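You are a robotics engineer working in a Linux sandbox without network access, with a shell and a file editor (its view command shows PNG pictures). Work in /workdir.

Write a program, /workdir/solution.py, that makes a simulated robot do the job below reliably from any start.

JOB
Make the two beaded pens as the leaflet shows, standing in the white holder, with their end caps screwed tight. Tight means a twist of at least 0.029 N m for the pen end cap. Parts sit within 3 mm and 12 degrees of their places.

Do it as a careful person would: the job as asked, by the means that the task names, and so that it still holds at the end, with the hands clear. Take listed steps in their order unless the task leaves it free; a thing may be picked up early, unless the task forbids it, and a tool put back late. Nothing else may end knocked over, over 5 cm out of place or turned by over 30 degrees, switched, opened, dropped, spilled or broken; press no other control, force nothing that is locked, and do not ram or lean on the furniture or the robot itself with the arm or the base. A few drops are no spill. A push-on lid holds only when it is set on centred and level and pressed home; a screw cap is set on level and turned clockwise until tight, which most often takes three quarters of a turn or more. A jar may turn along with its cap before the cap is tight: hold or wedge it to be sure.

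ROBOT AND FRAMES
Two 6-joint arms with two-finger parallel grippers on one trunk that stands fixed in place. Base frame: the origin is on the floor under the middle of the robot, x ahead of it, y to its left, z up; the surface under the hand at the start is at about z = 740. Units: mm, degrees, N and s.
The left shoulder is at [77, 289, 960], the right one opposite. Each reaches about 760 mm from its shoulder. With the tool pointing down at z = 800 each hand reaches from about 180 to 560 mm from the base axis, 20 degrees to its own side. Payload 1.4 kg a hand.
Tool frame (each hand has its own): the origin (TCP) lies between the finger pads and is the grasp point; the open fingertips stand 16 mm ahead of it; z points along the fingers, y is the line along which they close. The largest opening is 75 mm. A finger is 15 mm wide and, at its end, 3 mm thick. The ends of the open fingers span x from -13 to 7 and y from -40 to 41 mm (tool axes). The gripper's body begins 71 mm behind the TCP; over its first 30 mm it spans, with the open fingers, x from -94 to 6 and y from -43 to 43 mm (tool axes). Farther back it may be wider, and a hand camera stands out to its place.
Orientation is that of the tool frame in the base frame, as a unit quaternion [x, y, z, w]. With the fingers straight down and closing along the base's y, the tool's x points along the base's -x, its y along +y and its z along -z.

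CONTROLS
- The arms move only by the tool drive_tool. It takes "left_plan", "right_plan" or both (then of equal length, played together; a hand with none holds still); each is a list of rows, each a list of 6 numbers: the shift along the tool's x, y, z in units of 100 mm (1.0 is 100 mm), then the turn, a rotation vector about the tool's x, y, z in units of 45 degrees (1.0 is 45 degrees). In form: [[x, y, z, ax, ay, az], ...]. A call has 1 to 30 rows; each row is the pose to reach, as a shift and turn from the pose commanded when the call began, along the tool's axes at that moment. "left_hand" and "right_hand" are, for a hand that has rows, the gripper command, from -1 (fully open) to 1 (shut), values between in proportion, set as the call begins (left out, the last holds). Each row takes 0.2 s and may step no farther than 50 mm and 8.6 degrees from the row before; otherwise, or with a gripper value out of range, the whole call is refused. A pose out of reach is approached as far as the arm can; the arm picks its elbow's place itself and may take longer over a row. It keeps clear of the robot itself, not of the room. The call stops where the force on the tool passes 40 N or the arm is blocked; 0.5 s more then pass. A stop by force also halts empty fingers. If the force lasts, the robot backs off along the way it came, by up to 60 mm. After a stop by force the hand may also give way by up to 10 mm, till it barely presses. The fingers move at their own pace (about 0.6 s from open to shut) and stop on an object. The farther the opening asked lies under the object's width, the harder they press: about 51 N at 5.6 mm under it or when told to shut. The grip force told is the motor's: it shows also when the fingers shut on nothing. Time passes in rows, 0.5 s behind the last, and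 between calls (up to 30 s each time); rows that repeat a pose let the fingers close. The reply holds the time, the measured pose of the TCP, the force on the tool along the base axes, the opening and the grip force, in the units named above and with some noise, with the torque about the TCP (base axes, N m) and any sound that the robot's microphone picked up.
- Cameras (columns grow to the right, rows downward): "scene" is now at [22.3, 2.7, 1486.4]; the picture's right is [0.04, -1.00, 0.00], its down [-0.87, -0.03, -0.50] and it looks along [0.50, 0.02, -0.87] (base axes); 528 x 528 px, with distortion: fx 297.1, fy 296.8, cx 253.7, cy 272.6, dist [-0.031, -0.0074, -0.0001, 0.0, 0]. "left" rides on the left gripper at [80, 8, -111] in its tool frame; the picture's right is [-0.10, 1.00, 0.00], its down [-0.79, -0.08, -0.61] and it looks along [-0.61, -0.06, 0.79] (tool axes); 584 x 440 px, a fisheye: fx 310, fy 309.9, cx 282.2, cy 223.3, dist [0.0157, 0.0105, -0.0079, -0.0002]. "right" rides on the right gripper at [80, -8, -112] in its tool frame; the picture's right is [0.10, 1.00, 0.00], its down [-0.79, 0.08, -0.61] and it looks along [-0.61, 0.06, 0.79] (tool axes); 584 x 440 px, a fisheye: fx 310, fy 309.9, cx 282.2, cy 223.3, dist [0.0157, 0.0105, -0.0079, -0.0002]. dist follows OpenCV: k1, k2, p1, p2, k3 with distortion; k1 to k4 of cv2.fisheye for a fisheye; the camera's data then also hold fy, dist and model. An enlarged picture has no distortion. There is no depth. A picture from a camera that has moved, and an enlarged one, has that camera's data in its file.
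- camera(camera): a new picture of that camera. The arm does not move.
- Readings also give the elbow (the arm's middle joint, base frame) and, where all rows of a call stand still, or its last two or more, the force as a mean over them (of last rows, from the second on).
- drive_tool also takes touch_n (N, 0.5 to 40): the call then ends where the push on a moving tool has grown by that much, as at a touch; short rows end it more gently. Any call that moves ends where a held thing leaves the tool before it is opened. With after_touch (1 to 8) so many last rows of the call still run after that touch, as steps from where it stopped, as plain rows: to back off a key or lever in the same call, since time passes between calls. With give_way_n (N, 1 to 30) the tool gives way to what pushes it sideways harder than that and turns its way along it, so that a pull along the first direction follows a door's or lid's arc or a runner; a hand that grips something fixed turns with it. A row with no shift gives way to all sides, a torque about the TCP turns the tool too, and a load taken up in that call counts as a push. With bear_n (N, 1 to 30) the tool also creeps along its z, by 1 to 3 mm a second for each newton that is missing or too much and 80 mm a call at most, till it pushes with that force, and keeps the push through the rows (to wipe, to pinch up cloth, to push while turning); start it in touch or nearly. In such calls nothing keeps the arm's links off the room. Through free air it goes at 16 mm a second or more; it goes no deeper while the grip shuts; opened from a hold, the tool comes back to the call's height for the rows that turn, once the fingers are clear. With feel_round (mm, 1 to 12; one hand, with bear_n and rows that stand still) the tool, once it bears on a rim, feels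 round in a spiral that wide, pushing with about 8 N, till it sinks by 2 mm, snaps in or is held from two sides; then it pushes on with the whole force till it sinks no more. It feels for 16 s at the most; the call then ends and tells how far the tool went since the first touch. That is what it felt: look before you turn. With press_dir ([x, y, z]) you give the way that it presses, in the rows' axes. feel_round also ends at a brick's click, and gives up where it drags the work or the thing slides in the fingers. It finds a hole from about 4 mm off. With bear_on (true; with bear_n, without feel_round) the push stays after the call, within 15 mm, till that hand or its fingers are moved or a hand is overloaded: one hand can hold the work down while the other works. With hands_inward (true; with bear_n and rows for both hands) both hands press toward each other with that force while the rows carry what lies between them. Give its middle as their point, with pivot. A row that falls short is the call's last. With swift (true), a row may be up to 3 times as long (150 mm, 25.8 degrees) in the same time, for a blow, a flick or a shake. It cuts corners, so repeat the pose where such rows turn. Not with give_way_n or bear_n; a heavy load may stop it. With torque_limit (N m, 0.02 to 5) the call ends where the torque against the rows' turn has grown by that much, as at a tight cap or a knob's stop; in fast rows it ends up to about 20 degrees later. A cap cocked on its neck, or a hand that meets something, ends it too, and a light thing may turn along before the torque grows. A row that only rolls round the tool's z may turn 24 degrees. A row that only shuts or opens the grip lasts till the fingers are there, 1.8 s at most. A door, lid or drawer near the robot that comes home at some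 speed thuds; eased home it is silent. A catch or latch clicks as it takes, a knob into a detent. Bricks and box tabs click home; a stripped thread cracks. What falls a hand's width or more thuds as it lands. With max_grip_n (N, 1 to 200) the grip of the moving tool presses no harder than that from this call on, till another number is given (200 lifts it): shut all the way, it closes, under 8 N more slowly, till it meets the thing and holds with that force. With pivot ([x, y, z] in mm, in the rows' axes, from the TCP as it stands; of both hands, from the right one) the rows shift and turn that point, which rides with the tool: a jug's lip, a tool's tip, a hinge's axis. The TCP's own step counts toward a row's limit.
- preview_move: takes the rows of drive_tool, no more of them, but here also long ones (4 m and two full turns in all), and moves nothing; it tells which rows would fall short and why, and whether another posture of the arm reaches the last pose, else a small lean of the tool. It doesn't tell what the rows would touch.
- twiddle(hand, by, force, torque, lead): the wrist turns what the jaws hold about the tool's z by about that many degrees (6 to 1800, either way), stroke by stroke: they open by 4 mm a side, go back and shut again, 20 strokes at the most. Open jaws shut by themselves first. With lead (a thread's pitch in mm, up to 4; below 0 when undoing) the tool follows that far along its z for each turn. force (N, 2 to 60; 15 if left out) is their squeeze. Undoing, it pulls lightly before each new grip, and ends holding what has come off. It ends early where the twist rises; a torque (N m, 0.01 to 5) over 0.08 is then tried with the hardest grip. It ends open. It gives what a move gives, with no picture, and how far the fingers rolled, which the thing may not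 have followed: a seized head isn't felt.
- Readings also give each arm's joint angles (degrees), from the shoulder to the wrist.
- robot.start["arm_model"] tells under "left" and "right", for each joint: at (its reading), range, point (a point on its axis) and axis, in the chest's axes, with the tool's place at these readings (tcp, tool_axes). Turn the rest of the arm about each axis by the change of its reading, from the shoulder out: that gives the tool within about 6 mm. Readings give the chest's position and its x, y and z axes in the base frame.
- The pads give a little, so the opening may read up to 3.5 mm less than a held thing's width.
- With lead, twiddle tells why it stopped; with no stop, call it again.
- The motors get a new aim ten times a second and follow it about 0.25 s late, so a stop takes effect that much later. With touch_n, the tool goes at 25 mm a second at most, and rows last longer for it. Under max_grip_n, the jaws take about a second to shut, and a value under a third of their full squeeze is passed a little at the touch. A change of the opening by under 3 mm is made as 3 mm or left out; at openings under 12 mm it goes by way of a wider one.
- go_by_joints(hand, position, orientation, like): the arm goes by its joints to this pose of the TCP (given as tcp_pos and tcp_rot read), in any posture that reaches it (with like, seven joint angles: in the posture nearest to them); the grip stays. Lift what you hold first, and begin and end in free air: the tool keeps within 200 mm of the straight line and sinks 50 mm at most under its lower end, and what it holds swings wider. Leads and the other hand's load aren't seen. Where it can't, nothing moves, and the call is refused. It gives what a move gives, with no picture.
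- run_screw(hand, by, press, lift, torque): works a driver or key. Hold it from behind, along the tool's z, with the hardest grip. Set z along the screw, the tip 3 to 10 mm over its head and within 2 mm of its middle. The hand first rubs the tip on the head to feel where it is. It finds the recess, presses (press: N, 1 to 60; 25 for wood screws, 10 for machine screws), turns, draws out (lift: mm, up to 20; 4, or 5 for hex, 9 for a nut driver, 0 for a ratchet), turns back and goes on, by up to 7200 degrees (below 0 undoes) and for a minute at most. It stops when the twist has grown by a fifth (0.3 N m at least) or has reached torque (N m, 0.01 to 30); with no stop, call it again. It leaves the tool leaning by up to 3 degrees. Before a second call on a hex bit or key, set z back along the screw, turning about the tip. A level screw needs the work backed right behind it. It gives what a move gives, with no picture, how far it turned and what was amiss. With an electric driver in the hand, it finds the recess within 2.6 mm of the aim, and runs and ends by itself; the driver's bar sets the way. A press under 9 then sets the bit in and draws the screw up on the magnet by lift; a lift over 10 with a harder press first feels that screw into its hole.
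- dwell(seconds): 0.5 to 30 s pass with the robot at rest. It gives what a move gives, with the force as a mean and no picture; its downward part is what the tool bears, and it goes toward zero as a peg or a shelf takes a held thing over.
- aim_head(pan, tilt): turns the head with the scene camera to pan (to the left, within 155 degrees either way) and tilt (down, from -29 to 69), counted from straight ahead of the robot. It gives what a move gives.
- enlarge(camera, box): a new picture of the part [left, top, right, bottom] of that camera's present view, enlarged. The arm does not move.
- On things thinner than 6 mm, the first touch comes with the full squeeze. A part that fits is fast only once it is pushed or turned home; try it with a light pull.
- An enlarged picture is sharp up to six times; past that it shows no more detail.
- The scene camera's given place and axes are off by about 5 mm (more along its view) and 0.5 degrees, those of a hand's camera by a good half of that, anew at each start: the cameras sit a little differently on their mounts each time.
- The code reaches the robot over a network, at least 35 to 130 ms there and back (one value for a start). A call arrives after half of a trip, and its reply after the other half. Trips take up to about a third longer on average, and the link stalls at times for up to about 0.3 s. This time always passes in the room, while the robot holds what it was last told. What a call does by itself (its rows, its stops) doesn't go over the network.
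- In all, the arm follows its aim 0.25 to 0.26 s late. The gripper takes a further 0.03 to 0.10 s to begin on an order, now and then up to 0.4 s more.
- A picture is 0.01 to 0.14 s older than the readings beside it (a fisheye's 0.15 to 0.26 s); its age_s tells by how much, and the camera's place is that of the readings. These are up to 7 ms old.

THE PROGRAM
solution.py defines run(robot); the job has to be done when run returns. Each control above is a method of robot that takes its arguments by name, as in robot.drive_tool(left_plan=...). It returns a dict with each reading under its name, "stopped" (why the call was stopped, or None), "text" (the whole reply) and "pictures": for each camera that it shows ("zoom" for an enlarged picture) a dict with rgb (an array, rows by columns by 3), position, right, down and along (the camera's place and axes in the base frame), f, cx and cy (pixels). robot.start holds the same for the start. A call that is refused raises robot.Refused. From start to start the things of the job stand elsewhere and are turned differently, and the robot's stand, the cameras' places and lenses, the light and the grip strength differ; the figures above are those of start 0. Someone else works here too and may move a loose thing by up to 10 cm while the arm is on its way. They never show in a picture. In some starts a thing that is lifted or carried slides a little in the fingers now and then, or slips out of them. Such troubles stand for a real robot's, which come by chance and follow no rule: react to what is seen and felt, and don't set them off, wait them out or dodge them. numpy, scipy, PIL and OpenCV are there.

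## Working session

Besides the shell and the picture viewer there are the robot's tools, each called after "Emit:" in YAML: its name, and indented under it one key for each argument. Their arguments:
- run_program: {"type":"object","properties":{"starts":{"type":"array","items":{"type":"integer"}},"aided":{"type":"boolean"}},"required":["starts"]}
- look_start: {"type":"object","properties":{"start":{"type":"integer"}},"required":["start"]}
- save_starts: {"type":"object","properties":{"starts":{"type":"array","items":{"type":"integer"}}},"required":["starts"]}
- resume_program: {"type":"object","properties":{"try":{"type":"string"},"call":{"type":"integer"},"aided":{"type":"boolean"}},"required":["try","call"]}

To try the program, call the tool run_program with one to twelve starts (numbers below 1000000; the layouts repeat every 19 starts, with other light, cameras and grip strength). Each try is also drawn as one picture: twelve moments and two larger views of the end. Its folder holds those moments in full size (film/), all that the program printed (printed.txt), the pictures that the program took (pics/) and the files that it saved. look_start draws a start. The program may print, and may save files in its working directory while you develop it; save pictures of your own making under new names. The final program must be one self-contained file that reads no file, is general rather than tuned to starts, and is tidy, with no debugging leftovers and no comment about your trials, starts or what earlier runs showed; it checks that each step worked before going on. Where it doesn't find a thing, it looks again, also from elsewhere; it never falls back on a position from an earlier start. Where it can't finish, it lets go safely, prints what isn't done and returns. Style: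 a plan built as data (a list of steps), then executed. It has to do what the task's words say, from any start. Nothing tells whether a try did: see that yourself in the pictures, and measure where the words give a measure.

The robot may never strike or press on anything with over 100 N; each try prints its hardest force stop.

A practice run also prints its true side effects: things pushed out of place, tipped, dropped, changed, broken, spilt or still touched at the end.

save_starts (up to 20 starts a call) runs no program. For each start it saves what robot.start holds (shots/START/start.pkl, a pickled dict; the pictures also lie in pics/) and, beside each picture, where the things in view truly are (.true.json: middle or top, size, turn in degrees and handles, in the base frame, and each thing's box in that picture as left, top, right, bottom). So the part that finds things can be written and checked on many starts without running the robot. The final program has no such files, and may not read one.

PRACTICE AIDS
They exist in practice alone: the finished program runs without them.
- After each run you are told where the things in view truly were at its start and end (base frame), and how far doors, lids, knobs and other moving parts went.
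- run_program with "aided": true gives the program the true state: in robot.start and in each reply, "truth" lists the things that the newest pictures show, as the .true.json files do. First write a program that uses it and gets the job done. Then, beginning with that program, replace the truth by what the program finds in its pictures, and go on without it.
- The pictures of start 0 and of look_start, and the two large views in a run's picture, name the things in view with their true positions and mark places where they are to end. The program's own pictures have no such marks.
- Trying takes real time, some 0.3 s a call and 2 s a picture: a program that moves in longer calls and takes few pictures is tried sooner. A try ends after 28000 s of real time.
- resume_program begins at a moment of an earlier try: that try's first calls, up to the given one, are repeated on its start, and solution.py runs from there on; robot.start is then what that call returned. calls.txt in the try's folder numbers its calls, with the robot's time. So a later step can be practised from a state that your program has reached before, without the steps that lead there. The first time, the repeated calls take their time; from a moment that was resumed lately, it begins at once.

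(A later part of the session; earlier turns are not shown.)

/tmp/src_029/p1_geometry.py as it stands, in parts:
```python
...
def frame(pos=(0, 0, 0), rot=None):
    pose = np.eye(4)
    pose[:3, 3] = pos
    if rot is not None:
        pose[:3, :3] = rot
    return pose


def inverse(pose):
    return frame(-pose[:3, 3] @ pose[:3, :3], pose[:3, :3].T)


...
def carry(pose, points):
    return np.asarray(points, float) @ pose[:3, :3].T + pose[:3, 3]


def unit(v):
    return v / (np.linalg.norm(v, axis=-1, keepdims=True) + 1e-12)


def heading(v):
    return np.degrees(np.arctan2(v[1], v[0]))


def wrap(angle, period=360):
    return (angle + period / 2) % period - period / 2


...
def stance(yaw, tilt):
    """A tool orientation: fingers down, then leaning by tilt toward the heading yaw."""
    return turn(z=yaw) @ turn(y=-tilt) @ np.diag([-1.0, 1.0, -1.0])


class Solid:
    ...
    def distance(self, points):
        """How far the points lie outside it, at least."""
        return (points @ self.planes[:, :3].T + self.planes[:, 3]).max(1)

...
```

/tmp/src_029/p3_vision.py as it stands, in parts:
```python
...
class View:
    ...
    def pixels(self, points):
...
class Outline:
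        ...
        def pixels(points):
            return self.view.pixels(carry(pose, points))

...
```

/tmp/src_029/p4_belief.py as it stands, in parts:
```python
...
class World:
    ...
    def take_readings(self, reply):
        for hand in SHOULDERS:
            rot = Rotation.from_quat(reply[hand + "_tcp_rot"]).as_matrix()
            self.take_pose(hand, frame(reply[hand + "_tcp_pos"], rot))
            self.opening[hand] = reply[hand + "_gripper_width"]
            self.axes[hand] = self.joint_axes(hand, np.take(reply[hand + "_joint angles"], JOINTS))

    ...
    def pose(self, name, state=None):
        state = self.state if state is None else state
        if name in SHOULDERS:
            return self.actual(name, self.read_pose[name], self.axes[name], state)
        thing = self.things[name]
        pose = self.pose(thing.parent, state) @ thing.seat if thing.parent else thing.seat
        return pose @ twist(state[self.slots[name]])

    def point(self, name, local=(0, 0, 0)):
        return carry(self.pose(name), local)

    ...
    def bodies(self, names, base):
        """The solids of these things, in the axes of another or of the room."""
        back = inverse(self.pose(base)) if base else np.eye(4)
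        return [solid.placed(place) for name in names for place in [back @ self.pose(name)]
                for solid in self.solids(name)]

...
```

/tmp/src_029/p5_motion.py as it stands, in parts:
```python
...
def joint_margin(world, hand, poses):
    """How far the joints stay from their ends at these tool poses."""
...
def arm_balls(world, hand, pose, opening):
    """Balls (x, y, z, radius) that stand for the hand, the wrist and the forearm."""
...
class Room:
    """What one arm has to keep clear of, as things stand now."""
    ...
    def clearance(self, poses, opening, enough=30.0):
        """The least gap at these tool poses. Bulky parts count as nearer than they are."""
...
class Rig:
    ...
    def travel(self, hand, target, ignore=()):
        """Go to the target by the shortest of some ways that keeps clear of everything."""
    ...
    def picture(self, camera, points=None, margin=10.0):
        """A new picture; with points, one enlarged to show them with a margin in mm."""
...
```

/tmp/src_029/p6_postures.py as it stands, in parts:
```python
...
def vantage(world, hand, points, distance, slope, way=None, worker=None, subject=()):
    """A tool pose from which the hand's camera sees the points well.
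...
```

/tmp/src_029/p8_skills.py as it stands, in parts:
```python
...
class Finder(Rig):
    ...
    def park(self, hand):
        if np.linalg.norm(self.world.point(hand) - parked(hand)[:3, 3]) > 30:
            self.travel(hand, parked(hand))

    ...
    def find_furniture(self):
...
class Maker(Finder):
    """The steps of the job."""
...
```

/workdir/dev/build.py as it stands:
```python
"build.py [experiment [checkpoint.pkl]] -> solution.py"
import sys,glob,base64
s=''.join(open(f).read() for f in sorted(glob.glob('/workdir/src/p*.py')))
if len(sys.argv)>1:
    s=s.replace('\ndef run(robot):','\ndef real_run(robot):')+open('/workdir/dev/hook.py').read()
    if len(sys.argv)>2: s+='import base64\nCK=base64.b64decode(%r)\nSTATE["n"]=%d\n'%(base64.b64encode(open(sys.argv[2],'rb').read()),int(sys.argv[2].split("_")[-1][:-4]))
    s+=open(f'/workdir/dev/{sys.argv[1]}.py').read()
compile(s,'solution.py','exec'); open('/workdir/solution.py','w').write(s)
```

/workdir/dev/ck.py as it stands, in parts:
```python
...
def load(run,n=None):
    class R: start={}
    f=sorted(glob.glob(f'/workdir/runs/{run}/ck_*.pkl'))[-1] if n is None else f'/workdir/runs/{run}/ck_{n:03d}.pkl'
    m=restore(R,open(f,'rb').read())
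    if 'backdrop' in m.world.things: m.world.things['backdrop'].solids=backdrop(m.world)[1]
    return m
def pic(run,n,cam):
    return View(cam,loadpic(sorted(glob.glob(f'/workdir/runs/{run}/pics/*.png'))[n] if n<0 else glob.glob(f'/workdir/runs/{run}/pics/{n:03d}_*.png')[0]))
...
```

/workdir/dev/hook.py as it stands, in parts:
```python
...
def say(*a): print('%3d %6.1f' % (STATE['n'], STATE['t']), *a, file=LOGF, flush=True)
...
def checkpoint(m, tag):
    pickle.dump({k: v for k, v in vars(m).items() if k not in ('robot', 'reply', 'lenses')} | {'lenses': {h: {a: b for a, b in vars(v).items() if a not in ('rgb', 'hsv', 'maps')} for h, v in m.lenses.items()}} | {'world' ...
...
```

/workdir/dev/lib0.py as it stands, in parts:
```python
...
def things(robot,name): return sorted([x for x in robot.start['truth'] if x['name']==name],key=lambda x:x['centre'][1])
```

```bash
cd /workdir; cat dev/ov.py; python3 - <<'E'
exec(open('/workdir/dev/ck.py').read())
import pickle
R=pickle.load(open('/workdir/runs/029_start103/rec.pkl','rb'))
m=load('029_start103',365); W=m.world
for n in (369,372,373,374,375,376,377):
    r=R[n][2]; print(n,r['right_tcp_pos'],r['right_joint angles'],r['right_elbow'])
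    W.take_readings(r); pose=W.pose('right'); b=arm_balls(W,'right',pose,22); room=Room(W,'right')
    print('  forearm',b[-6:].round().tolist()); print('  gap',room.clearance([pose],22), 'axis z',pose[:3,2],'y',pose[:3,1])
    for nm in ['left cap','pink round','yellow flower','pink pen']:
        d=np.min([s.distance(b[:,:3])-b[:,3] for s in W.bodies([nm],None)],axis=0); print('   ',nm,d.min().round(1),b[d.argmin()].round())
print(W.point('left cap'))
print(R[0][2]['arm_model']['right'] if 'arm_model' in R[0][2] else None)
E
sed -n 1,58p src/p1_geometry.py; sed -n 1,110p src/p4_belief.py
```

```text
"ov.py RUN[_start] a-b,c cols width -> /tmp/m0.png from overlays"
import sys,glob
sys.path.insert(0,'/workdir/dev')
from mont import mont
r,_,st=sys.argv[1].partition('_')
run=glob.glob('/workdir/runs/%03d_start%s'%(int(r),st or '*'))[0]; fs=[]
for a in sys.argv[2].split(','):
    lo,hi=(a.split('-')+[a])[:2]
    for n in range(int(lo),int(hi)+1): fs+=glob.glob(run+'/ov_%03d.jpg'%n) or sorted(glob.glob(run+'/pics/%03d_*.png'%n))
mont(fs,int(sys.argv[3]) if len(sys.argv)>3 else 4,w=int(sys.argv[4]) if len(sys.argv)>4 else 440)
369 [440.2, -35.5, 815.2] [23.0, 43.9, 0.0, 88.1, 43.3, 70.8, 103.7] [246.9, -221.0, 1149.9]
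  forearm [[245.0, -221.0, 1152.0, 46.0], [286.0, -204.0, 1128.0, 46.0], [327.0, -187.0, 1104.0, 46.0], [368.0, -169.0, 1080.0, 46.0], [408.0, -152.0, 1056.0, 46.0], [449.0, -135.0, 1031.0, 46.0]]
  gap 7.355394359453612 axis z [-0.06  0.34 -0.94] y [0.98 0.2  0.01]
    left cap 12.8 [477. -87. 887.  17.]
    pink round 12.4 [477. -87. 887.  17.]
    yellow flower 10.5 [477. -87. 887.  17.]
    pink pen 18.6 [477. -87. 887.  17.]
372 [445.0, -21.5, 781.6] [24.3, 48.9, 0.0, 87.8, 37.0, 70.8, 104.8] [259.8, -209.8, 1132.8]
  forearm [[258.0, -210.0, 1136.0, 46.0], [296.0, -193.0, 1108.0, 46.0], [334.0, -175.0, 1080.0, 46.0], [373.0, -158.0, 1053.0, 46.0], [411.0, -141.0, 1025.0, 46.0], [450.0, -123.0, 997.0, 46.0]]
  gap -0.01117434804871209 axis z [-0.04  0.35 -0.94] y [0.98 0.21 0.03]
    left cap 19.1 [ 455. -104.  882.   36.]
    pink round 19.0 [ 455. -104.  882.   36.]
    yellow flower 4.1 [481. -73. 854.  17.]
    pink pen 8.4 [486. -95. 846.  17.]
373 [453.0, -14.6, 778.5] [24.7, 49.0, 0.0, 89.3, 31.6, 70.8, 105.1] [259.1, -208.1, 1132.8]
  forearm [[257.0, -209.0, 1135.0, 46.0], [295.0, -192.0, 1106.0, 46.0], [333.0, -174.0, 1078.0, 46.0], [370.0, -157.0, 1049.0, 46.0], [408.0, -140.0, 1020.0, 46.0], [445.0, -122.0, 991.0, 46.0]]
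  gap -5.002591178129819 axis z [ 0.01  0.38 -0.93] y [0.97 0.21 0.1 ]
    left cap 15.6 [ 458. -100.  877.   36.]
    pink round 15.6 [ 458. -100.  877.   36.]
    yellow flower 4.2 [484. -68. 851.  17.]
    pink pen 3.7 [490. -90. 843.  17.]
374 [452.9, -14.6, 778.5] [24.7, 49.0, 0.0, 89.3, 31.6, 70.8, 105.1] [259.1, -208.1, 1132.8]
  forearm [[257.0, -209.0, 1135.0, 46.0], [295.0, -192.0, 1107.0, 46.0], [332.0, -174.0, 1078.0, 46.0], [370.0, -157.0, 1049.0, 46.0], [408.0, -140.0, 1020.0, 46.0], [445.0, -122.0, 991.0, 46.0]]
  gap -4.902854371080593 axis z [ 0.01  0.38 -0.93] y [0.97 0.21 0.1 ]
    left cap 15.7 [ 458. -100.  877.   36.]
    pink round 15.7 [ 458. -100.  877.   36.]
    yellow flower 4.3 [484. -68. 851.  17.]
    pink pen 3.7 [490. -90. 843.  17.]
375 [454.7, -15.5, 780.5] [24.5, 48.8, 0.0, 89.4, 31.4, 70.7, 105.0] [259.0, -208.9, 1133.9]
  forearm [[257.0, -210.0, 1136.0, 46.0], [295.0, -193.0, 1108.0, 46.0], [332.0, -176.0, 1079.0, 46.0], [370.0, -158.0, 1050.0, 46.0], [408.0, -141.0, 1021.0, 46.0], [446.0, -124.0, 993.0, 46.0]]
  gap -6.048756519978383 axis z [ 0.02  0.38 -0.92] y [0.97 0.21 0.1 ]
    left cap 15.0 [ 459. -101.  879.   36.]
    pink round 15.0 [ 459. -101.  879.   36.]
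    yellow flower 3.2 [486. -70. 853.  17.]
    pink pen 5.6 [491. -91. 845.  17.]
376 [453.8, -14.0, 780.1] [24.7, 48.8, 0.0, 89.3, 31.5, 70.7, 105.0] [259.0, -208.9, 1133.9]
  forearm [[257.0, -209.0, 1136.0, 46.0], [295.0, -192.0, 1107.0, 46.0], [332.0, -175.0, 1078.0, 46.0], [370.0, -157.0, 1050.0, 46.0], [408.0, -140.0, 1021.0, 46.0], [445.0, -123.0, 992.0, 46.0]]
  gap -5.71760559755154 axis z [ 0.01  0.38 -0.92] y [0.97 0.21 0.1 ]
    left cap 15.0 [ 458. -100.  878.   36.]
    pink round 14.9 [ 458. -100.  878.   36.]
    yellow flower 3.7 [491. -90. 844.  17.]
    pink pen 5.1 [491. -90. 844.  17.]
377 [451.2, -30.6, 815.5] [22.9, 43.4, 0.0, 89.7, 37.8, 70.5, 103.1] [245.9, -222.0, 1152.1]
  forearm [[244.0, -222.0, 1154.0, 46.0], [284.0, -205.0, 1129.0, 46.0], [324.0, -188.0, 1104.0, 46.0], [365.0, -171.0, 1079.0, 46.0], [405.0, -154.0, 1053.0, 46.0], [445.0, -137.0, 1028.0, 46.0]]
  gap 1.0310609341933628 axis z [ 0.01  0.37 -0.93] y [0.97 0.21 0.09]
    left cap 6.3 [483. -84. 888.  17.]
    pink round 6.0 [483. -84. 888.  17.]
    yellow flower 5.9 [483. -84. 888.  17.]
    pink pen 12.2 [483. -84. 888.  17.]
[512.26 -80.49 893.13]
{'at': [12.65, 8.77, 0.0, 91.23, 80.03, 89.75, 12.72], 'range': [[-148.0, 173.0], [-88.0, 118.0], [0.0, 0.0], [2.0, 175.0], [-88.0, 88.0], [2.0, 178.0], [-118.0, 118.0]], 'point': [[60.0, -300.0, -40.9], [79.5, -295.6, 0.0], [79.5, -295.6, 0.0], [118.8, -286.8, 260.9], [364.4, -231.7, 277.5], [402.9, -223.1, 203.5], [364.3, -231.6, 168.2]], 'axis': [[0.0, 0.0, 1.0], [-0.2189, 0.9757, 0.0], [0.0, 0.0, 0.0], [-0.2189, 0.9757, 0.0], [-0.2189, 0.9757, 0.0], [-0.9757, -0.2189, 0.0004], [-0.0014, 0.0042, -1.0]], 'slides': [False, False, False, False, False, False, False], 'tcp': [320.1, -231.0, 37.2], 'tool_axes': [[-1.0, 0.0013, 0.0014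], [0.0013, 1.0, 0.0042], [-0.0014, 0.0042, -1.0]]}
import contextlib
import copy
import functools
import itertools
from dataclasses import dataclass

import cv2
import numpy as np
from scipy.ndimage import gaussian_filter1d
from scipy.spatial import ConvexHull
from scipy.spatial.distance import cdist
from scipy.spatial.transform import Rotation

# ---------------------------------------------------------------- geometry (mm, degrees)

UP = np.array([0.0, 0.0, 1.0])


def turn(x=0.0, y=0.0, z=0.0):
    """The rotation matrix of a rotation vector."""
    return cv2.Rodrigues(np.radians(np.array([x, y, z], float)))[0]


def frame(pos=(0, 0, 0), rot=None):
    pose = np.eye(4)
    pose[:3, 3] = pos
    if rot is not None:
        pose[:3, :3] = rot
    return pose


def inverse(pose):
    return frame(-pose[:3, 3] @ pose[:3, :3], pose[:3, :3].T)


def twist(six):
    """A pose from a shift and a rotation vector."""
    return frame(six[:3], turn(*six[3:]))


def untwist(pose):
    return np.r_[pose[:3, 3], Rotation.from_matrix(pose[:3, :3]).as_rotvec(degrees=True)]


def swivel(point, rotation):
    """The motion that turns by a rotation vector about a point."""
    rot = turn(*rotation)
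    return frame(point - rot @ point, rot)


def carry(pose, points):
    return np.asarray(points, float) @ pose[:3, :3].T + pose[:3, 3]


def unit(v):
    return v / (np.linalg.norm(v, axis=-1, keepdims=True) + 1e-12)




# ---------------------------------------------------------------- where everything is

SHOULDERS = {"left": np.array([60.0, 300.0]), "right": np.array([60.0, -300.0])}
OTHER = {"left": "right", "right": "left"}
JOINTS = [0, 1, 3, 4, 5, 6]  # the entries of the joint readings that belong to real joints
PLAY = np.array([1.2, 1.2, 1.2, 0.6, 0.6, 0.6])  # of a tool's pose, beyond its joints' zero errors
ON_TABLE = (6, 6, 0.02, 0.02, 0.02, 2)
ON_PIN = (0.25, 0.25, 0.1, 0.5, 0.5, 2)
ON_REST = (0.2, 0.5, 1.5, 0.4, 0.2, 0.01)
IN_HOLE = (0.2, 0.2, 0.3, 0.8, 0.8, 0.01)
NUDGE = (0.9, 0.9, 0.9, 0.3, 0.3, 0.3)
FOUND = 0.42  # the share of its outline by which a thing counts as seen


def joint_angles(hand, pose):
    """The six joint angles for a tool pose, or None where it is out of reach."""
    side = 1 if hand == "left" else -1
    wrist = carry(pose, (-44, 0, -166.3))
    reach = wrist[:2] - SHOULDERS[hand]
    m = turn(z=-heading(reach)) @ pose[:3, :3] @ stance(0, 0).T
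    pitch, lean, roll = np.arctan2(m[0, 2], m[2, 2]), np.arcsin(-m[1, 2]), np.arctan2(m[1, 0], m[1, 1])
    out, up = np.hypot(*reach) + 74 * np.sin(pitch) - 20, wrist[2] + 74 * np.cos(pitch) - 960
    upper, fore = 264.0, np.hypot(245, 60)
    cosine = (out ** 2 + up ** 2 - upper ** 2 - fore ** 2) / (2 * upper * fore)
    if abs(cosine) > 1:
        return None
    bend = np.arccos(cosine)
    shoulder = np.arctan2(out, up) - np.arctan2(fore * np.sin(bend), upper + fore * cosine)
    elbow = bend + np.arctan2(60, 245)
    angles = np.degrees([shoulder, elbow, np.pi + pitch - shoulder - elbow, np.pi / 2 + side * lean, side * roll])
    return np.r_[-side * heading(reach), angles]


@dataclass
class Thing:
    parent: str | None
    seat: np.ndarray  # its pose in its parent's axes, before correction
    solids: list


class World:
    """A Kalman filter over the poses of things and cameras and over the arms' errors."""

    def __init__(self, start):
        self.state, self.cov, self.slots = np.zeros(0), np.zeros((0, 0)), {}
        self.things, self.read_pose, self.axes, self.opening = {}, {}, {}, {}
        self.arm_model = start["arm_model"]
        self.chest = np.array(start["chest position"])
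        self.rng = np.random.default_rng(0)
        self.setbacks = []  # tool poses in which the step at hand has gone wrong
        for hand in SHOULDERS:
            self.reset(hand + " joints", (1.2, 1.0, 1.0, 2.0, 2.2, 5.0), (0, -0.8, 1.0, 0, 0, 0))
            self.reset(hand, PLAY)
        self.take_readings(start)
        for camera in ("scene", "left", "right"):
            pose = View(camera, start["pictures"][camera]).read_pose
            if camera == "scene":
                self.put("scene camera", None, pose, (4, 4, 7, 0.45, 0.45, 0.45), [])
            else:
                mount = inverse(self.read_pose[camera]) @ pose
                self.put(camera + " camera", camera, mount, (2.5, 2.5, 4, 0.3, 0.3, 0.3), [])

    def reset(self, key, sigma, mean=0.0):
        if key not in self.slots:
            self.slots[key] = len(self.state) + np.arange(6)
            self.state, self.cov = np.r_[self.state, np.zeros(6)], np.pad(self.cov, (0, 6))
        self.loosen(key, sigma, keep=0)
        self.state[self.slots[key]] = mean

    def loosen(self, key, sigma, keep=1.0):
        """Admit that this pose may have changed by about sigma."""
        slot = self.slots[key]
        self.state[slot] *= keep
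        self.cov[slot] *= keep
        self.cov[:, slot] *= keep
        self.cov[slot, slot] += np.square(sigma)

    def put(self, name, parent, seat, sigma, solids=None):
        self.things[name] = Thing(parent, seat, self.things[name].solids if solids is None else solids)
        self.reset(name, sigma)

    def lose(self, name, point):
        """Until it is found again, a thing is kept out of the way, on the floor under the point where it was."""
        self.put(name, None, frame(point * [1, 1, 0]), np.zeros(6))

    def lost(self, name):
        return self.point(name)[2] < TABLE / 2

    def pinch(self, name, hand, height, faces=0):
        """The fingers have shut on a thing at this height, which centres it and sets it square to the pads."""
        held = inverse(self.pose(hand)) @ self.pose(name)
        middle, axis = carry(held, height * UP) * [1, 0, 1], unit(held[:3, 2] * [1, 0, 1])
        square = np.c_[np.cross([0, 1, 0], axis), [0, 1, 0], axis]
        rot = max((square @ turn(z=spin) for spin in range(0, 360, 90 if faces == 2 else 360)),
                  key=lambda option: option[:, 1] @ held[:3, 1])
        self.put(name, hand, frame(middle - height * axis, rot), np.zeros(6))
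        self.shake(name, 0.7, 2)
        self.loosen(name, (0, 0.35, 0, 0.7, 0, 0.7))

    def shake(self, name, shift, angle):
        """Admit that a held thing may have slid and turned between the pads."""
        slot, tool = self.slots[name], inverse(self.pose(name)) @ self.pose(self.things[name].parent)
        x, y, z = tool[:3, :3].T
        ways = np.array([np.r_[shift * x, 0, 0, 0], np.r_[shift * z, 0, 0, 0],
                         angle * np.r_[np.radians(np.cross(carry(tool, GRASP), y)), y]])
        self.cov[np.ix_(slot, slot)] += ways.T @ ways

    def doubt(self, name):
```

```bash
cd /workdir; sed -n 110,253p src/p4_belief.py; ls runs/029_start103/pics | grep -v zoom | head -40; ls runs/029_start103/film
```

```text
    def doubt(self, name):
        """Admit that a thing is not quite where it was believed to be."""
        if self.things[name].parent in SHOULDERS:
            self.shake(name, 3, 7)
        elif name in FURNITURE:
            self.loosen(name, (2, 2, 0, 0, 0, 1))
        elif self.things[name].parent == "holder":
            self.loosen(name, (0.3, 0.3, 0.3, 1, 1, 0))
        else:
            self.loosen(name, (2, 2, 2, 1, 1, 1))

    def take_readings(self, reply):
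        for hand in SHOULDERS:
            rot = Rotation.from_quat(reply[hand + "_tcp_rot"]).as_matrix()
            self.take_pose(hand, frame(reply[hand + "_tcp_pos"], rot))
            self.opening[hand] = reply[hand + "_gripper_width"]
            self.axes[hand] = self.joint_axes(hand, np.take(reply[hand + "_joint angles"], JOINTS))

    def take_pose(self, hand, pose):
        if hand in self.read_pose:
            step = untwist(inverse(self.read_pose[hand]) @ pose)
            keep = np.exp(-np.linalg.norm(step[:3]) / 80 - np.linalg.norm(step[3:]) / 30)
            self.loosen(hand, PLAY * np.sqrt(1 - keep ** 2), keep)
        self.read_pose[hand] = pose

    def joint_axes(self, hand, angles):
        """A point and the direction of each joint's axis at these readings."""
        model, link, axes = self.arm_model[hand], np.eye(4), []
        for k, angle in zip(JOINTS, angles):
            point, axis = self.chest + model["point"][k], unit(np.array(model["axis"][k]))
            axes.append((carry(link, point), link[:3, :3] @ axis))
            link = link @ swivel(point, axis * (angle - model["at"][k]))
        return axes

    def actual(self, hand, read_pose, axes, state):
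        """Where the tool truly is at a reading, with the joints' axes as they lie then."""
        pose = read_pose @ twist(state[self.slots[hand]])
        for (point, axis), error in list(zip(axes, state[self.slots[hand + " joints"]]))[::-1]:
            pose = swivel(point, axis * error) @ pose
        return pose

    def reading_for(self, hand, target):
        """What the arm will read when its tool is truly at the target."""
        pose = target @ inverse(self.pose(hand)) @ self.read_pose[hand]
        for _ in range(3):
            angles = joint_angles(hand, pose)
            if angles is not None:
                pose = target @ inverse(self.actual(hand, pose, self.joint_axes(hand, angles), self.state)) @ pose
        return pose

    def pose(self, name, state=None):
        state = self.state if state is None else state
        if name in SHOULDERS:
            return self.actual(name, self.read_pose[name], self.axes[name], state)
        thing = self.things[name]
        pose = self.pose(thing.parent, state) @ thing.seat if thing.parent else thing.seat
        return pose @ twist(state[self.slots[name]])

    def point(self, name, local=(0, 0, 0)):
        return carry(self.pose(name), local)

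    def borne(self, name):
        """The things that a hand holds or a pen bears."""
        return [other for other, thing in self.things.items() if thing.parent == name and thing.solids]

    def lineage(self, name):
        if name in SHOULDERS:
            return [name, name + " joints"]
        return [name] + self.lineage(self.things[name].parent) if name else []

    def relation(self, camera, name, state):
        """A thing's pose in a camera's axes, and how that changes with the state."""
        def relative(values):
            return inverse(self.pose(camera, values)) @ self.pose(name, values)

        pose, gain = relative(state), np.zeros((6, len(state)))
        back = inverse(pose)
        for key in set(self.lineage(camera)) ^ set(self.lineage(name)):
            for k in self.slots[key]:
                nudged = state.copy()
                nudged[k] += 0.01
                change = back @ relative(nudged)
                gain[:, k] = np.r_[change[:3, 3], np.degrees([change[2, 1], change[0, 2], change[1, 0]])] / 0.01
        return pose, gain

    def solids(self, name):
        return fingers(self.opening[name], "black") if name in SHOULDERS else self.things[name].solids

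    def bodies(self, names, base):
        """The solids of these things, in the axes of another or of the room."""
        back = inverse(self.pose(base)) if base else np.eye(4)
        return [solid.placed(place) for name in names for place in [back @ self.pose(name)]
                for solid in self.solids(name)]

    def fit(self, view, name, least=FOUND):
        """Find a thing in a view near where it is expected, and learn from it. Tells if it is there.

        Furniture is fitted together with all that it bears, and so is a pen that isn't found by itself.
        """
        camera, everything = view.camera + " camera", [*self.things, *SHOULDERS]
        whole = [other for other in self.things if name in self.lineage(other)]
        pose, gain = self.relation(camera, name, self.state)
        wide = 1.5 * gain @ self.cov @ gain.T + np.diag(np.square(NUDGE))

        def match(names, painted=True):
            screens = self.bodies([other for other in everything if other not in names], camera)
            return register(view, pose, wide, self.bodies(names, name), screens, self.rng, painted)

        delta, info, found = match(whole if name in FURNITURE else [name])
        if found < least and name in PENS_AT_REST and len(whole) > 1:
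            delta, info, found = match(whole)
        if found < 0.7 and name in PARTS:  # shade may hide a paint
            plain = match([name], painted=False)
            if plain[2] > max(0.7, found + 0.15):
                delta, info, found = plain
        if found < least:
            return False
        evidence = (pose @ twist(delta), info, np.linalg.solve(wide, delta))
        state, cov, surprise = self.weigh(camera, name, *evidence)
        if surprise > 25:
            for key in set(self.lineage(camera)) ^ set(self.lineage(name)):
                if key in SHOULDERS or key == name:
                    self.loosen(key, NUDGE)
            state, cov, _ = self.weigh(camera, name, *evidence)
        self.state, self.cov = state, cov
        return True

    def weigh(self, camera, name, seen, info, pull):
        """The state and covariance after seeing a thing at a pose, and how unlikely that was."""
        state = self.state
        for _ in range(3):
            pose, gain = self.relation(camera, name, state)
            spread = self.cov @ gain.T
            cov = gain @ spread
            miss = untwist(inverse(seen) @ pose) + gain @ (self.state - state)
            step = np.linalg.solve(np.eye(6) + info @ cov, pull - info @ miss)
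            state = self.state + spread @ step
        miss = miss + cov @ step
        left = self.cov - spread @ np.linalg.solve(np.eye(6) + info @ cov, info) @ spread.T
        return state, (left + left.T) / 2, step @ cov @ step + miss @ info @ miss

    def seat(self, name):
        """Enter a pen as lying on the rest, or a part as standing on its pin."""
        self.put(name, *SEATS[name], ON_PIN if name in PARTS else ON_REST, SHAPES[name])
000_left.json
000_left.png
000_right.json
000_right.png
000_scene.json
000_scene.png
005_scene.json
005_scene.png
013_right.json
013_right.png
015_right.json
015_right.png
019_left.json
019_left.png
022_left.json
022_left.png
024_left.json
024_left.png
030_right.json
030_right.png
046_left.json
046_left.png
047_right.json
047_right.png
066_left.json
066_left.png
114_right.json
114_right.png
149_left.json
149_left.png
187_right.json
187_right.png
252_left.json
252_left.png
283_left.json
283_left.png
414_right.json
414_right.png
424_scene.json
424_scene.png
00_0s.png
01_32s.png
02_83s.png
03_124s.png
04_176s.png
05_281s.png
06_390s.png
07_551s.png
08_646s.png
09_756s.png
10_930s.png
11_1067s.png
```

```bash
cd /workdir; cat > dev/x11.py <<'E'
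def main(robot):
    m=Maker(robot); W=m.world; m.find_furniture()
    out=[]
    for k,(pos,yaw,tilt,lean) in enumerate([((430,-200,860),15,0,0),((430,-200,860),-70,0,0),((470,-190,900),15,50,0),((430,-140,860),80,25,0)]):
        m.travel('right',frame(pos,stance(yaw,tilt)))
        wrist=carry(W.pose('right'),(-44,0,-170))
        for j,(sl,way) in enumerate(((0,-75),(10,-110))):
            try:
                m.travel('left',vantage(W,'left',[wrist],300,sl,[way]))
            except Trouble as e: say('no',e); continue
            v=m.picture('left'); checkpoint(m,'k'); out.append(STATE['n'])
        v=m.picture('scene',[wrist],130); checkpoint(m,'k'); out.append(STATE['n'])
        m.park('left')
    print(out)
E
python3 dev/build.py x11
```

```text
(no output)
```

Emit:
run_program:
  starts: [2]
  aided: true

```text
start 2: the program ran to its end; ended at 35 s after 17 calls; force stops 0; side effects: none; picture: runs/030_start2/film.png
truly, at the start (base frame, mm): pen holder middle [488.0, 78.0, 760.0], turned 78.0 degrees; beadable pen middle [344.0, 128.0, 764.0], turned -83.0 degrees; round bead middle [537.0, 310.0, 769.0], turned -69.0 degrees; faceted bead middle [376.0, -201.0, 769.0], turned -120.0 degrees; flower bead middle [500.0, 238.0, 774.0], turned -69.0 degrees; round bead middle [483.0, -136.0, 769.0], turned -120.0 degrees; beadable pen middle [387.0, 133.0, 764.0], turned -83.0 degrees; round bead middle [428.0, -231.0, 769.0], turned -120.0 degrees; star bead middle [431.0, -106.0, 774.0], turned -120.0 degrees; faceted bead middle [557.0, 258.0, 769.0], turned -69.0 degrees; round bead middle [462.0, 340.0, 769.0], turned -69.0 degrees; pen end cap middle [481.0, 289.0, 769.0], turned -69.0 degrees; pen end cap middle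 [455.0, -183.0, 769.0], turned -120.0 degrees; short divider middle [390.0, -620.0, 764.0], turned -90.0 degrees; long divider middle [430.0, -620.0, 764.0], turned -90.0 degrees; short divider middle [470.0, -620.0, 764.0], turned -90.0 degrees
truly, at the end (base frame, mm): pen holder middle [488.0, 78.0, 760.0], turned 78.0 degrees; beadable pen middle [344.0, 128.0, 764.0], turned -83.0 degrees; faceted bead middle [376.0, -201.0, 769.0], turned -120.0 degrees; flower bead middle [500.0, 238.0, 774.0], turned -69.0 degrees; round bead middle [483.0, -136.0, 769.0], turned -120.0 degrees; beadable pen middle [387.0, 133.0, 764.0], turned -83.0 degrees; round bead middle [428.0, -231.0, 769.0], turned -120.0 degrees; star bead middle [431.0, -106.0, 774.0], turned -120.0 degrees; faceted bead middle [557.0, 258.0, 769.0], turned -69.0 degrees; pen end cap middle [481.0, 289.0, 769.0], turned -69.0 degrees; pen end cap middle [455.0, -183.0, 769.0], turned -120.0 degrees; heart bead middle [403.0, -153.0, 774.0], turned -120.0 degrees; pin board middle [429.0, -168.0, 754.0], turned -120.0 degrees; capsule leaflet middle [691.0, -170.0, 873.0], turned 90.0 degrees; pen rest middle [365.0, 134.0, 752.0], turned -83.0 degrees; cube bead middle [518.0, 361.0, 768.0], turned -69.0 degrees
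[11, 13, 15, 17]
```

```bash
cd /workdir; cat runs/030_start2/log.txt | cut -c1-200 | tail -30; cat > dev/x11.py <<'E'
def main(robot):
    m=Maker(robot); W=m.world; m.find_furniture()
    out=[]
    for k,(pos,yaw,tilt) in enumerate([((430,-200,860),15,0),((430,-200,860),-70,0),((470,-190,900),15,50),((430,-140,860),80,25)]):
        m.travel('right',frame(pos,stance(yaw,tilt)))
        wrist=carry(W.pose('right'),(-44,0,-170))
        best=None
        for x,y,z,yw,tl in itertools.product((250,300,350,400),(50,100,150),(900,950,1000,1050),range(-100,-30,10),(60,70,80,90)):
            p=frame((x,y,z),stance(yw,tl))
            if joint_margin(W,'left',[p])<5: continue
            cam=p@W.things['left camera'].seat; d=wrist-cam[:3,3]
            c=np.degrees(np.arccos(unit(d)@cam[:3,2]))+abs(np.linalg.norm(d)-300)/10+abs(wrap(heading(d)+75))
            if best is None or c<best[0]: best=(c,p)
        say(best); m.travel('left',best[1])
        v=m.picture('left'); checkpoint(m,'k'); out.append(STATE['n'])
        v=m.picture('scene',[wrist],130); checkpoint(m,'k'); out.append(STATE['n'])
        m.park('left')
    print(out)
E
python3 dev/build.py x11
```

```text
  1    3.0 == park right
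  2    5.8 play right 11  at [ 356.4 -342.2 1069.6] err [-0.64 -0.49 -0.4 ] 0.5 F [-0.4, 0.0, -0.1] w 75.1 0.0  
  5    6.9 == find left board
  6    6.9    fit scene left board OK 0.90 [-3.19  4.47 -3.91  0.13 -0.02  2.46]
  6    6.9 == find right board
  7    6.9    fit scene right board OK 0.91 [ 0.22 -0.57  0.28  0.07  0.08 -0.21]
  7    6.9 == find rest
  8    6.9    fit scene rest OK 0.70 [ 3.68  0.92  0.37  0.29  0.05 -2.89]
  8    6.9 == find holder
  9    6.9    fit scene holder OK 1.00 [ 0.01  2.06  0.25 -0.02 -0.03  1.91]
 10   12.6 play right 12  at [ 430.2 -200.6  861.4] err [ 0.19 -0.63  1.41] 0.6 F [-1.0, 0.0, -1.1] w 75.1 0.0  
 10   12.6 no no posture for a look
 10   12.6 no no posture for a look
 11   12.6 CHECKPOINT k
 11   12.6 == park left
 12   19.5 play right 21  at [ 429.7 -198.9  858.6] err [-0.27  1.15 -1.42] 0.5 F [1.2, 0.0, 0.0] w 75.1 0.0  
 12   19.5 no no posture for a look
 12   19.5 no no posture for a look
 13   19.5 CHECKPOINT k
 13   19.5 == park left
 14   26.9 play right 23  at [ 469.9 -189.   898.2] err [-0.11  1.06 -1.78] 0.4 F [0.1, -0.2, 0.3] w 75.1 0.1  
 14   26.9 no no posture for a look
 14   26.9 no no posture for a look
 15   26.9 CHECKPOINT k
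 15   26.9 == park left
 16   33.0 play right 17  at [ 430.8 -141.1  861.3] err [ 0.79 -1.1   1.33] 0.6 F [-0.2, -0.7, 0.3] w 75.1 0.1  
 16   33.0 no no posture for a look
 16   33.0 no no posture for a look
 17   33.0 CHECKPOINT k
 17   33.0 == park left
```

Emit:
run_program:
  starts: [2]
  aided: true

```text
start 2: the program ran to its end; ended at 65 s after 29 calls; force stops 0; side effects: none; picture: runs/031_start2/film.png
truly, at the start (base frame, mm): pen holder middle [488.0, 78.0, 760.0], turned 78.0 degrees; beadable pen middle [344.0, 128.0, 764.0], turned -83.0 degrees; round bead middle [537.0, 310.0, 769.0], turned -69.0 degrees; faceted bead middle [376.0, -201.0, 769.0], turned -120.0 degrees; flower bead middle [500.0, 238.0, 774.0], turned -69.0 degrees; round bead middle [483.0, -136.0, 769.0], turned -120.0 degrees; beadable pen middle [387.0, 133.0, 764.0], turned -83.0 degrees; round bead middle [428.0, -231.0, 769.0], turned -120.0 degrees; star bead middle [431.0, -106.0, 774.0], turned -120.0 degrees; faceted bead middle [557.0, 258.0, 769.0], turned -69.0 degrees; round bead middle [462.0, 340.0, 769.0], turned -69.0 degrees; pen end cap middle [481.0, 289.0, 769.0], turned -69.0 degrees; pen end cap middle [455.0, -183.0, 769.0], turned -120.0 degrees; short divider middle [390.0, -620.0, 764.0], turned -90.0 degrees; long divider middle [430.0, -620.0, 764.0], turned -90.0 degrees; short divider middle [470.0, -620.0, 764.0], turned -90.0 degrees
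truly, at the end (base frame, mm): pen holder middle [488.0, 78.0, 760.0], turned 78.0 degrees; beadable pen middle [344.0, 128.0, 764.0], turned -83.0 degrees; faceted bead middle [376.0, -201.0, 769.0], turned -120.0 degrees; flower bead middle [500.0, 238.0, 774.0], turned -69.0 degrees; round bead middle [483.0, -136.0, 769.0], turned -120.0 degrees; beadable pen middle [387.0, 133.0, 764.0], turned -83.0 degrees; round bead middle [428.0, -231.0, 769.0], turned -120.0 degrees; star bead middle [431.0, -106.0, 774.0], turned -120.0 degrees; faceted bead middle [557.0, 258.0, 769.0], turned -69.0 degrees; pen end cap middle [455.0, -183.0, 769.0], turned -120.0 degrees; heart bead middle [403.0, -153.0, 774.0], turned -120.0 degrees; pin board middle [429.0, -168.0, 754.0], turned -120.0 degrees; capsule leaflet middle [691.0, -170.0, 873.0], turned 90.0 degrees; pen rest middle [365.0, 134.0, 752.0], turned -83.0 degrees; cube bead middle [518.0, 361.0, 768.0], turned -69.0 degrees; pin board middle [509.0, 299.0, 754.0], turned -69.0 degrees
[12, 13, 17, 18, 22, 23, 27, 28]
```

```bash
cd /workdir; cat > /tmp/wr.py <<'E'
exec(open('/workdir/dev/ck.py').read())
ims=[]
for n in (12,17,22,27,13,18,23,28):
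    m=load('031_start2',n); W=m.world; cam='left' if n in (12,17,22,27) else 'scene'
    v=pic('031_start2',n,cam); im=(v.rgb**.6*255).astype(np.uint8).copy(); K=2 if cam=='left' else 1
    im=cv2.resize(im,None,fx=K,fy=K,interpolation=cv2.INTER_CUBIC)
    back=inverse(W.pose(cam+' camera')); b=arm_balls(W,'right',W.pose('right'),75)
    for x in b[b[:,3]>0]:
        c=carry(back,x[:3]); u=unit(np.cross(c,[0,1,0.1])); w=unit(np.cross(c,u)); a=np.linspace(0,6.3,40)
        ring=v.pixels(c+x[3]*(np.outer(np.cos(a),u)+np.outer(np.sin(a),w)))
        cv2.polylines(im,[np.int32((ring+.5)*K-.5)],False,(255,0,0),1,cv2.LINE_AA)
    if cam=='left':
        q=np.int32(v.pixels(carry(back,[carry(W.pose('right'),(-44,0,-170))]))[0]*K); x0=int(np.clip(q[0]-280,0,1168-560)); y0=int(np.clip(q[1]-280,0,880-560)); im=im[y0:y0+560,x0:x0+560]
    ims.append(cv2.resize(im,(480,480)))
cv2.imwrite('/tmp/m0.png',np.vstack([np.hstack(ims[:4]),np.hstack(ims[4:])])[:,:,::-1])
E
python3 /tmp/wr.py
```

```text
Traceback (most recent call last):
  File "/tmp/wr.py", line 5, in <module>
    v=pic('031_start2',n,cam); im=(v.rgb**.6*255).astype(np.uint8).copy(); K=2 if cam=='left' else 1
  File "<string>", line 14, in pic
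IndexError: list index out of range
```

View /tmp/m0.png

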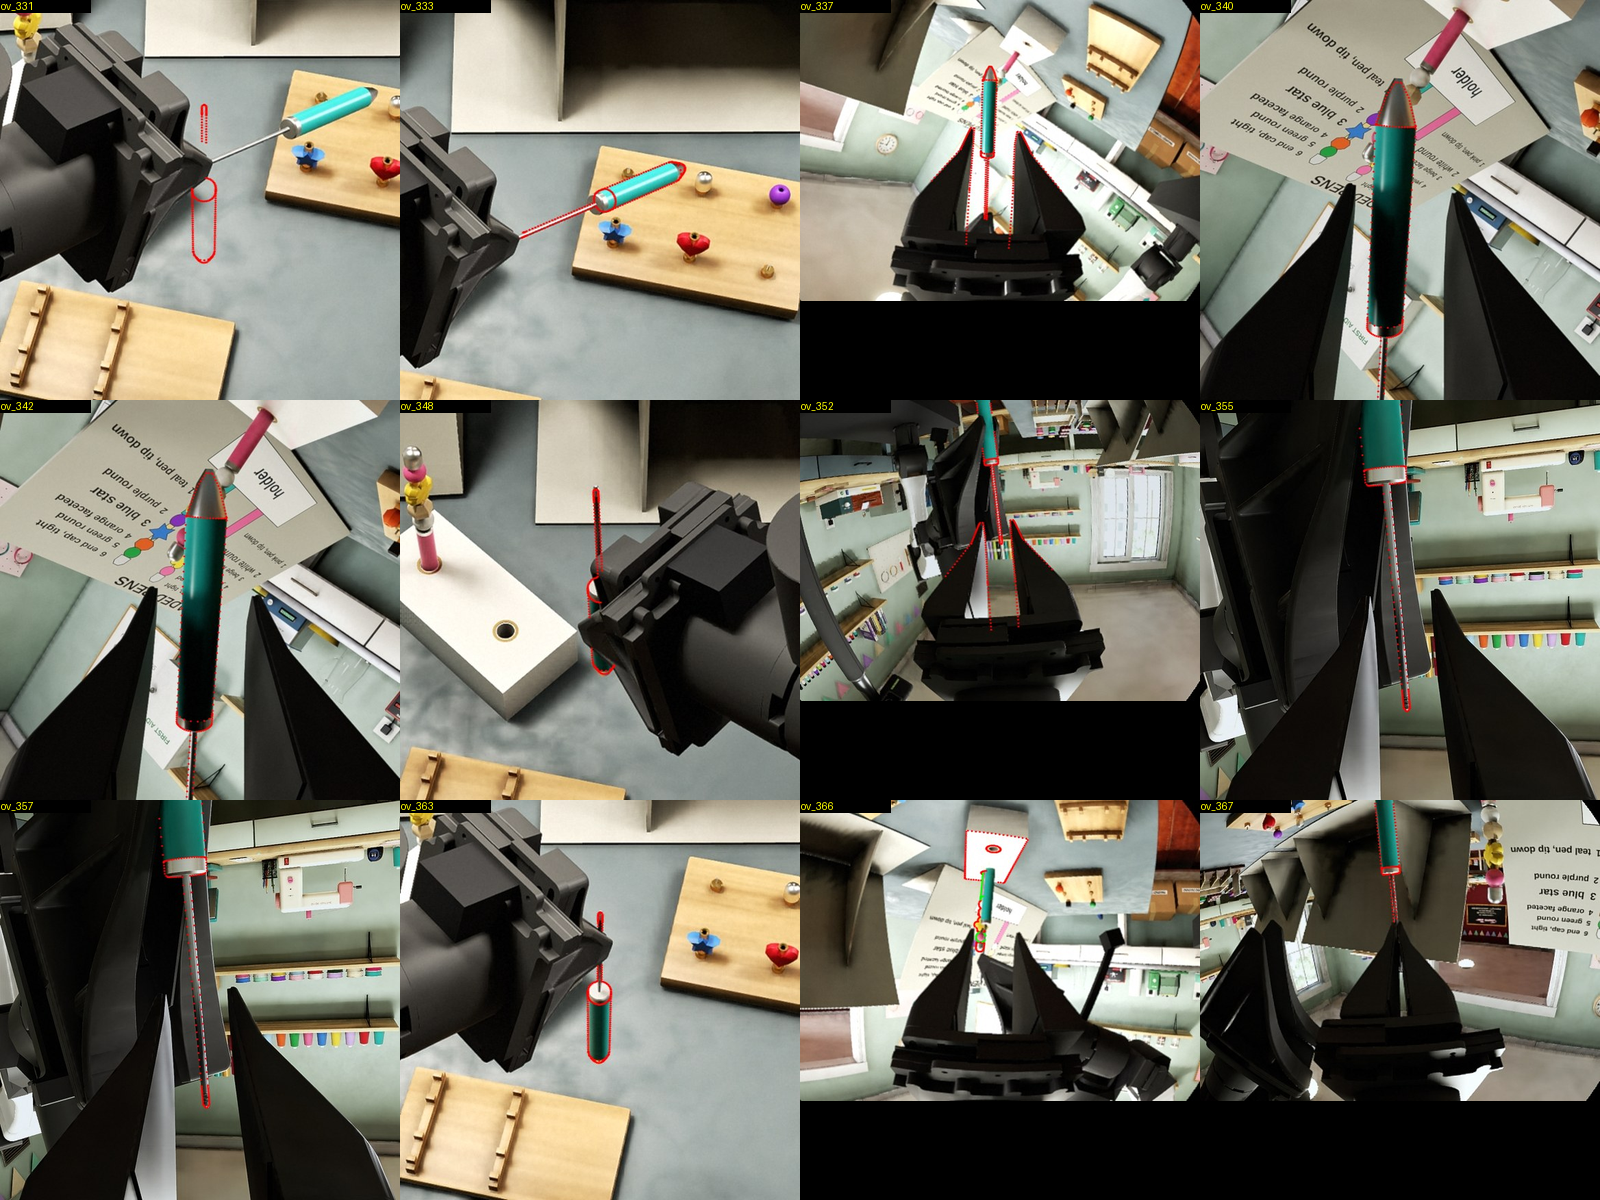

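```bash
cd /workdir; ls runs/031_start2/pics runs/031_start2/ck*; cat runs/031_start2/calls.txt | cut -c1-100
```

```text
runs/031_start2/ck_012.pkl
runs/031_start2/ck_013.pkl
runs/031_start2/ck_017.pkl
runs/031_start2/ck_018.pkl
runs/031_start2/ck_022.pkl
runs/031_start2/ck_023.pkl
runs/031_start2/ck_027.pkl
runs/031_start2/ck_028.pkl

runs/031_start2/pics:
000_left.json
000_left.png
000_right.json
000_right.png
000_scene.json
000_scene.png
005_scene.json
005_scene.png
006_zoom.json
006_zoom.png
007_zoom.json
007_zoom.png
008_zoom.json
008_zoom.png
009_zoom.json
009_zoom.png
010_zoom.json
010_zoom.png
014_left.json
014_left.png
015_zoom.json
015_zoom.png
021_left.json
021_left.png
022_zoom.json
022_zoom.png
027_left.json
027_left.png
028_zoom.json
028_zoom.png
034_left.json
034_left.png
035_zoom.json
035_zoom.png
1 3.0 s drive_tool
2 5.8 s drive_tool
3 6.9 s aim_head
4 7.0 s camera
5 7.0 s enlarge
6 7.7 s enlarge
7 8.5 s enlarge
8 9.0 s enlarge
9 9.5 s enlarge
10 12.7 s drive_tool
11 17.5 s drive_tool
12 17.6 s camera
13 17.6 s enlarge
14 22.3 s drive_tool
15 27.1 s drive_tool
16 31.8 s drive_tool
17 31.9 s camera
18 32.0 s enlarge
19 36.6 s drive_tool
20 41.8 s drive_tool
21 46.5 s drive_tool
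22 46.6 s camera
23 46.7 s enlarge
24 51.3 s drive_tool
25 55.3 s drive_tool
26 60.1 s drive_tool
27 60.2 s camera
28 60.3 s enlarge
29 65.0 s drive_tool
```

```bash
cd /workdir; sed -i "s/v=pic('031_start2',n,cam)/v=pic('031_start2',{12:14,13:15,17:21,18:22,22:27,23:28,27:34,28:35}[n],cam)/" /tmp/wr.py; rm /tmp/m0.png; python3 /tmp/wr.py
```

```text
(no output)
```

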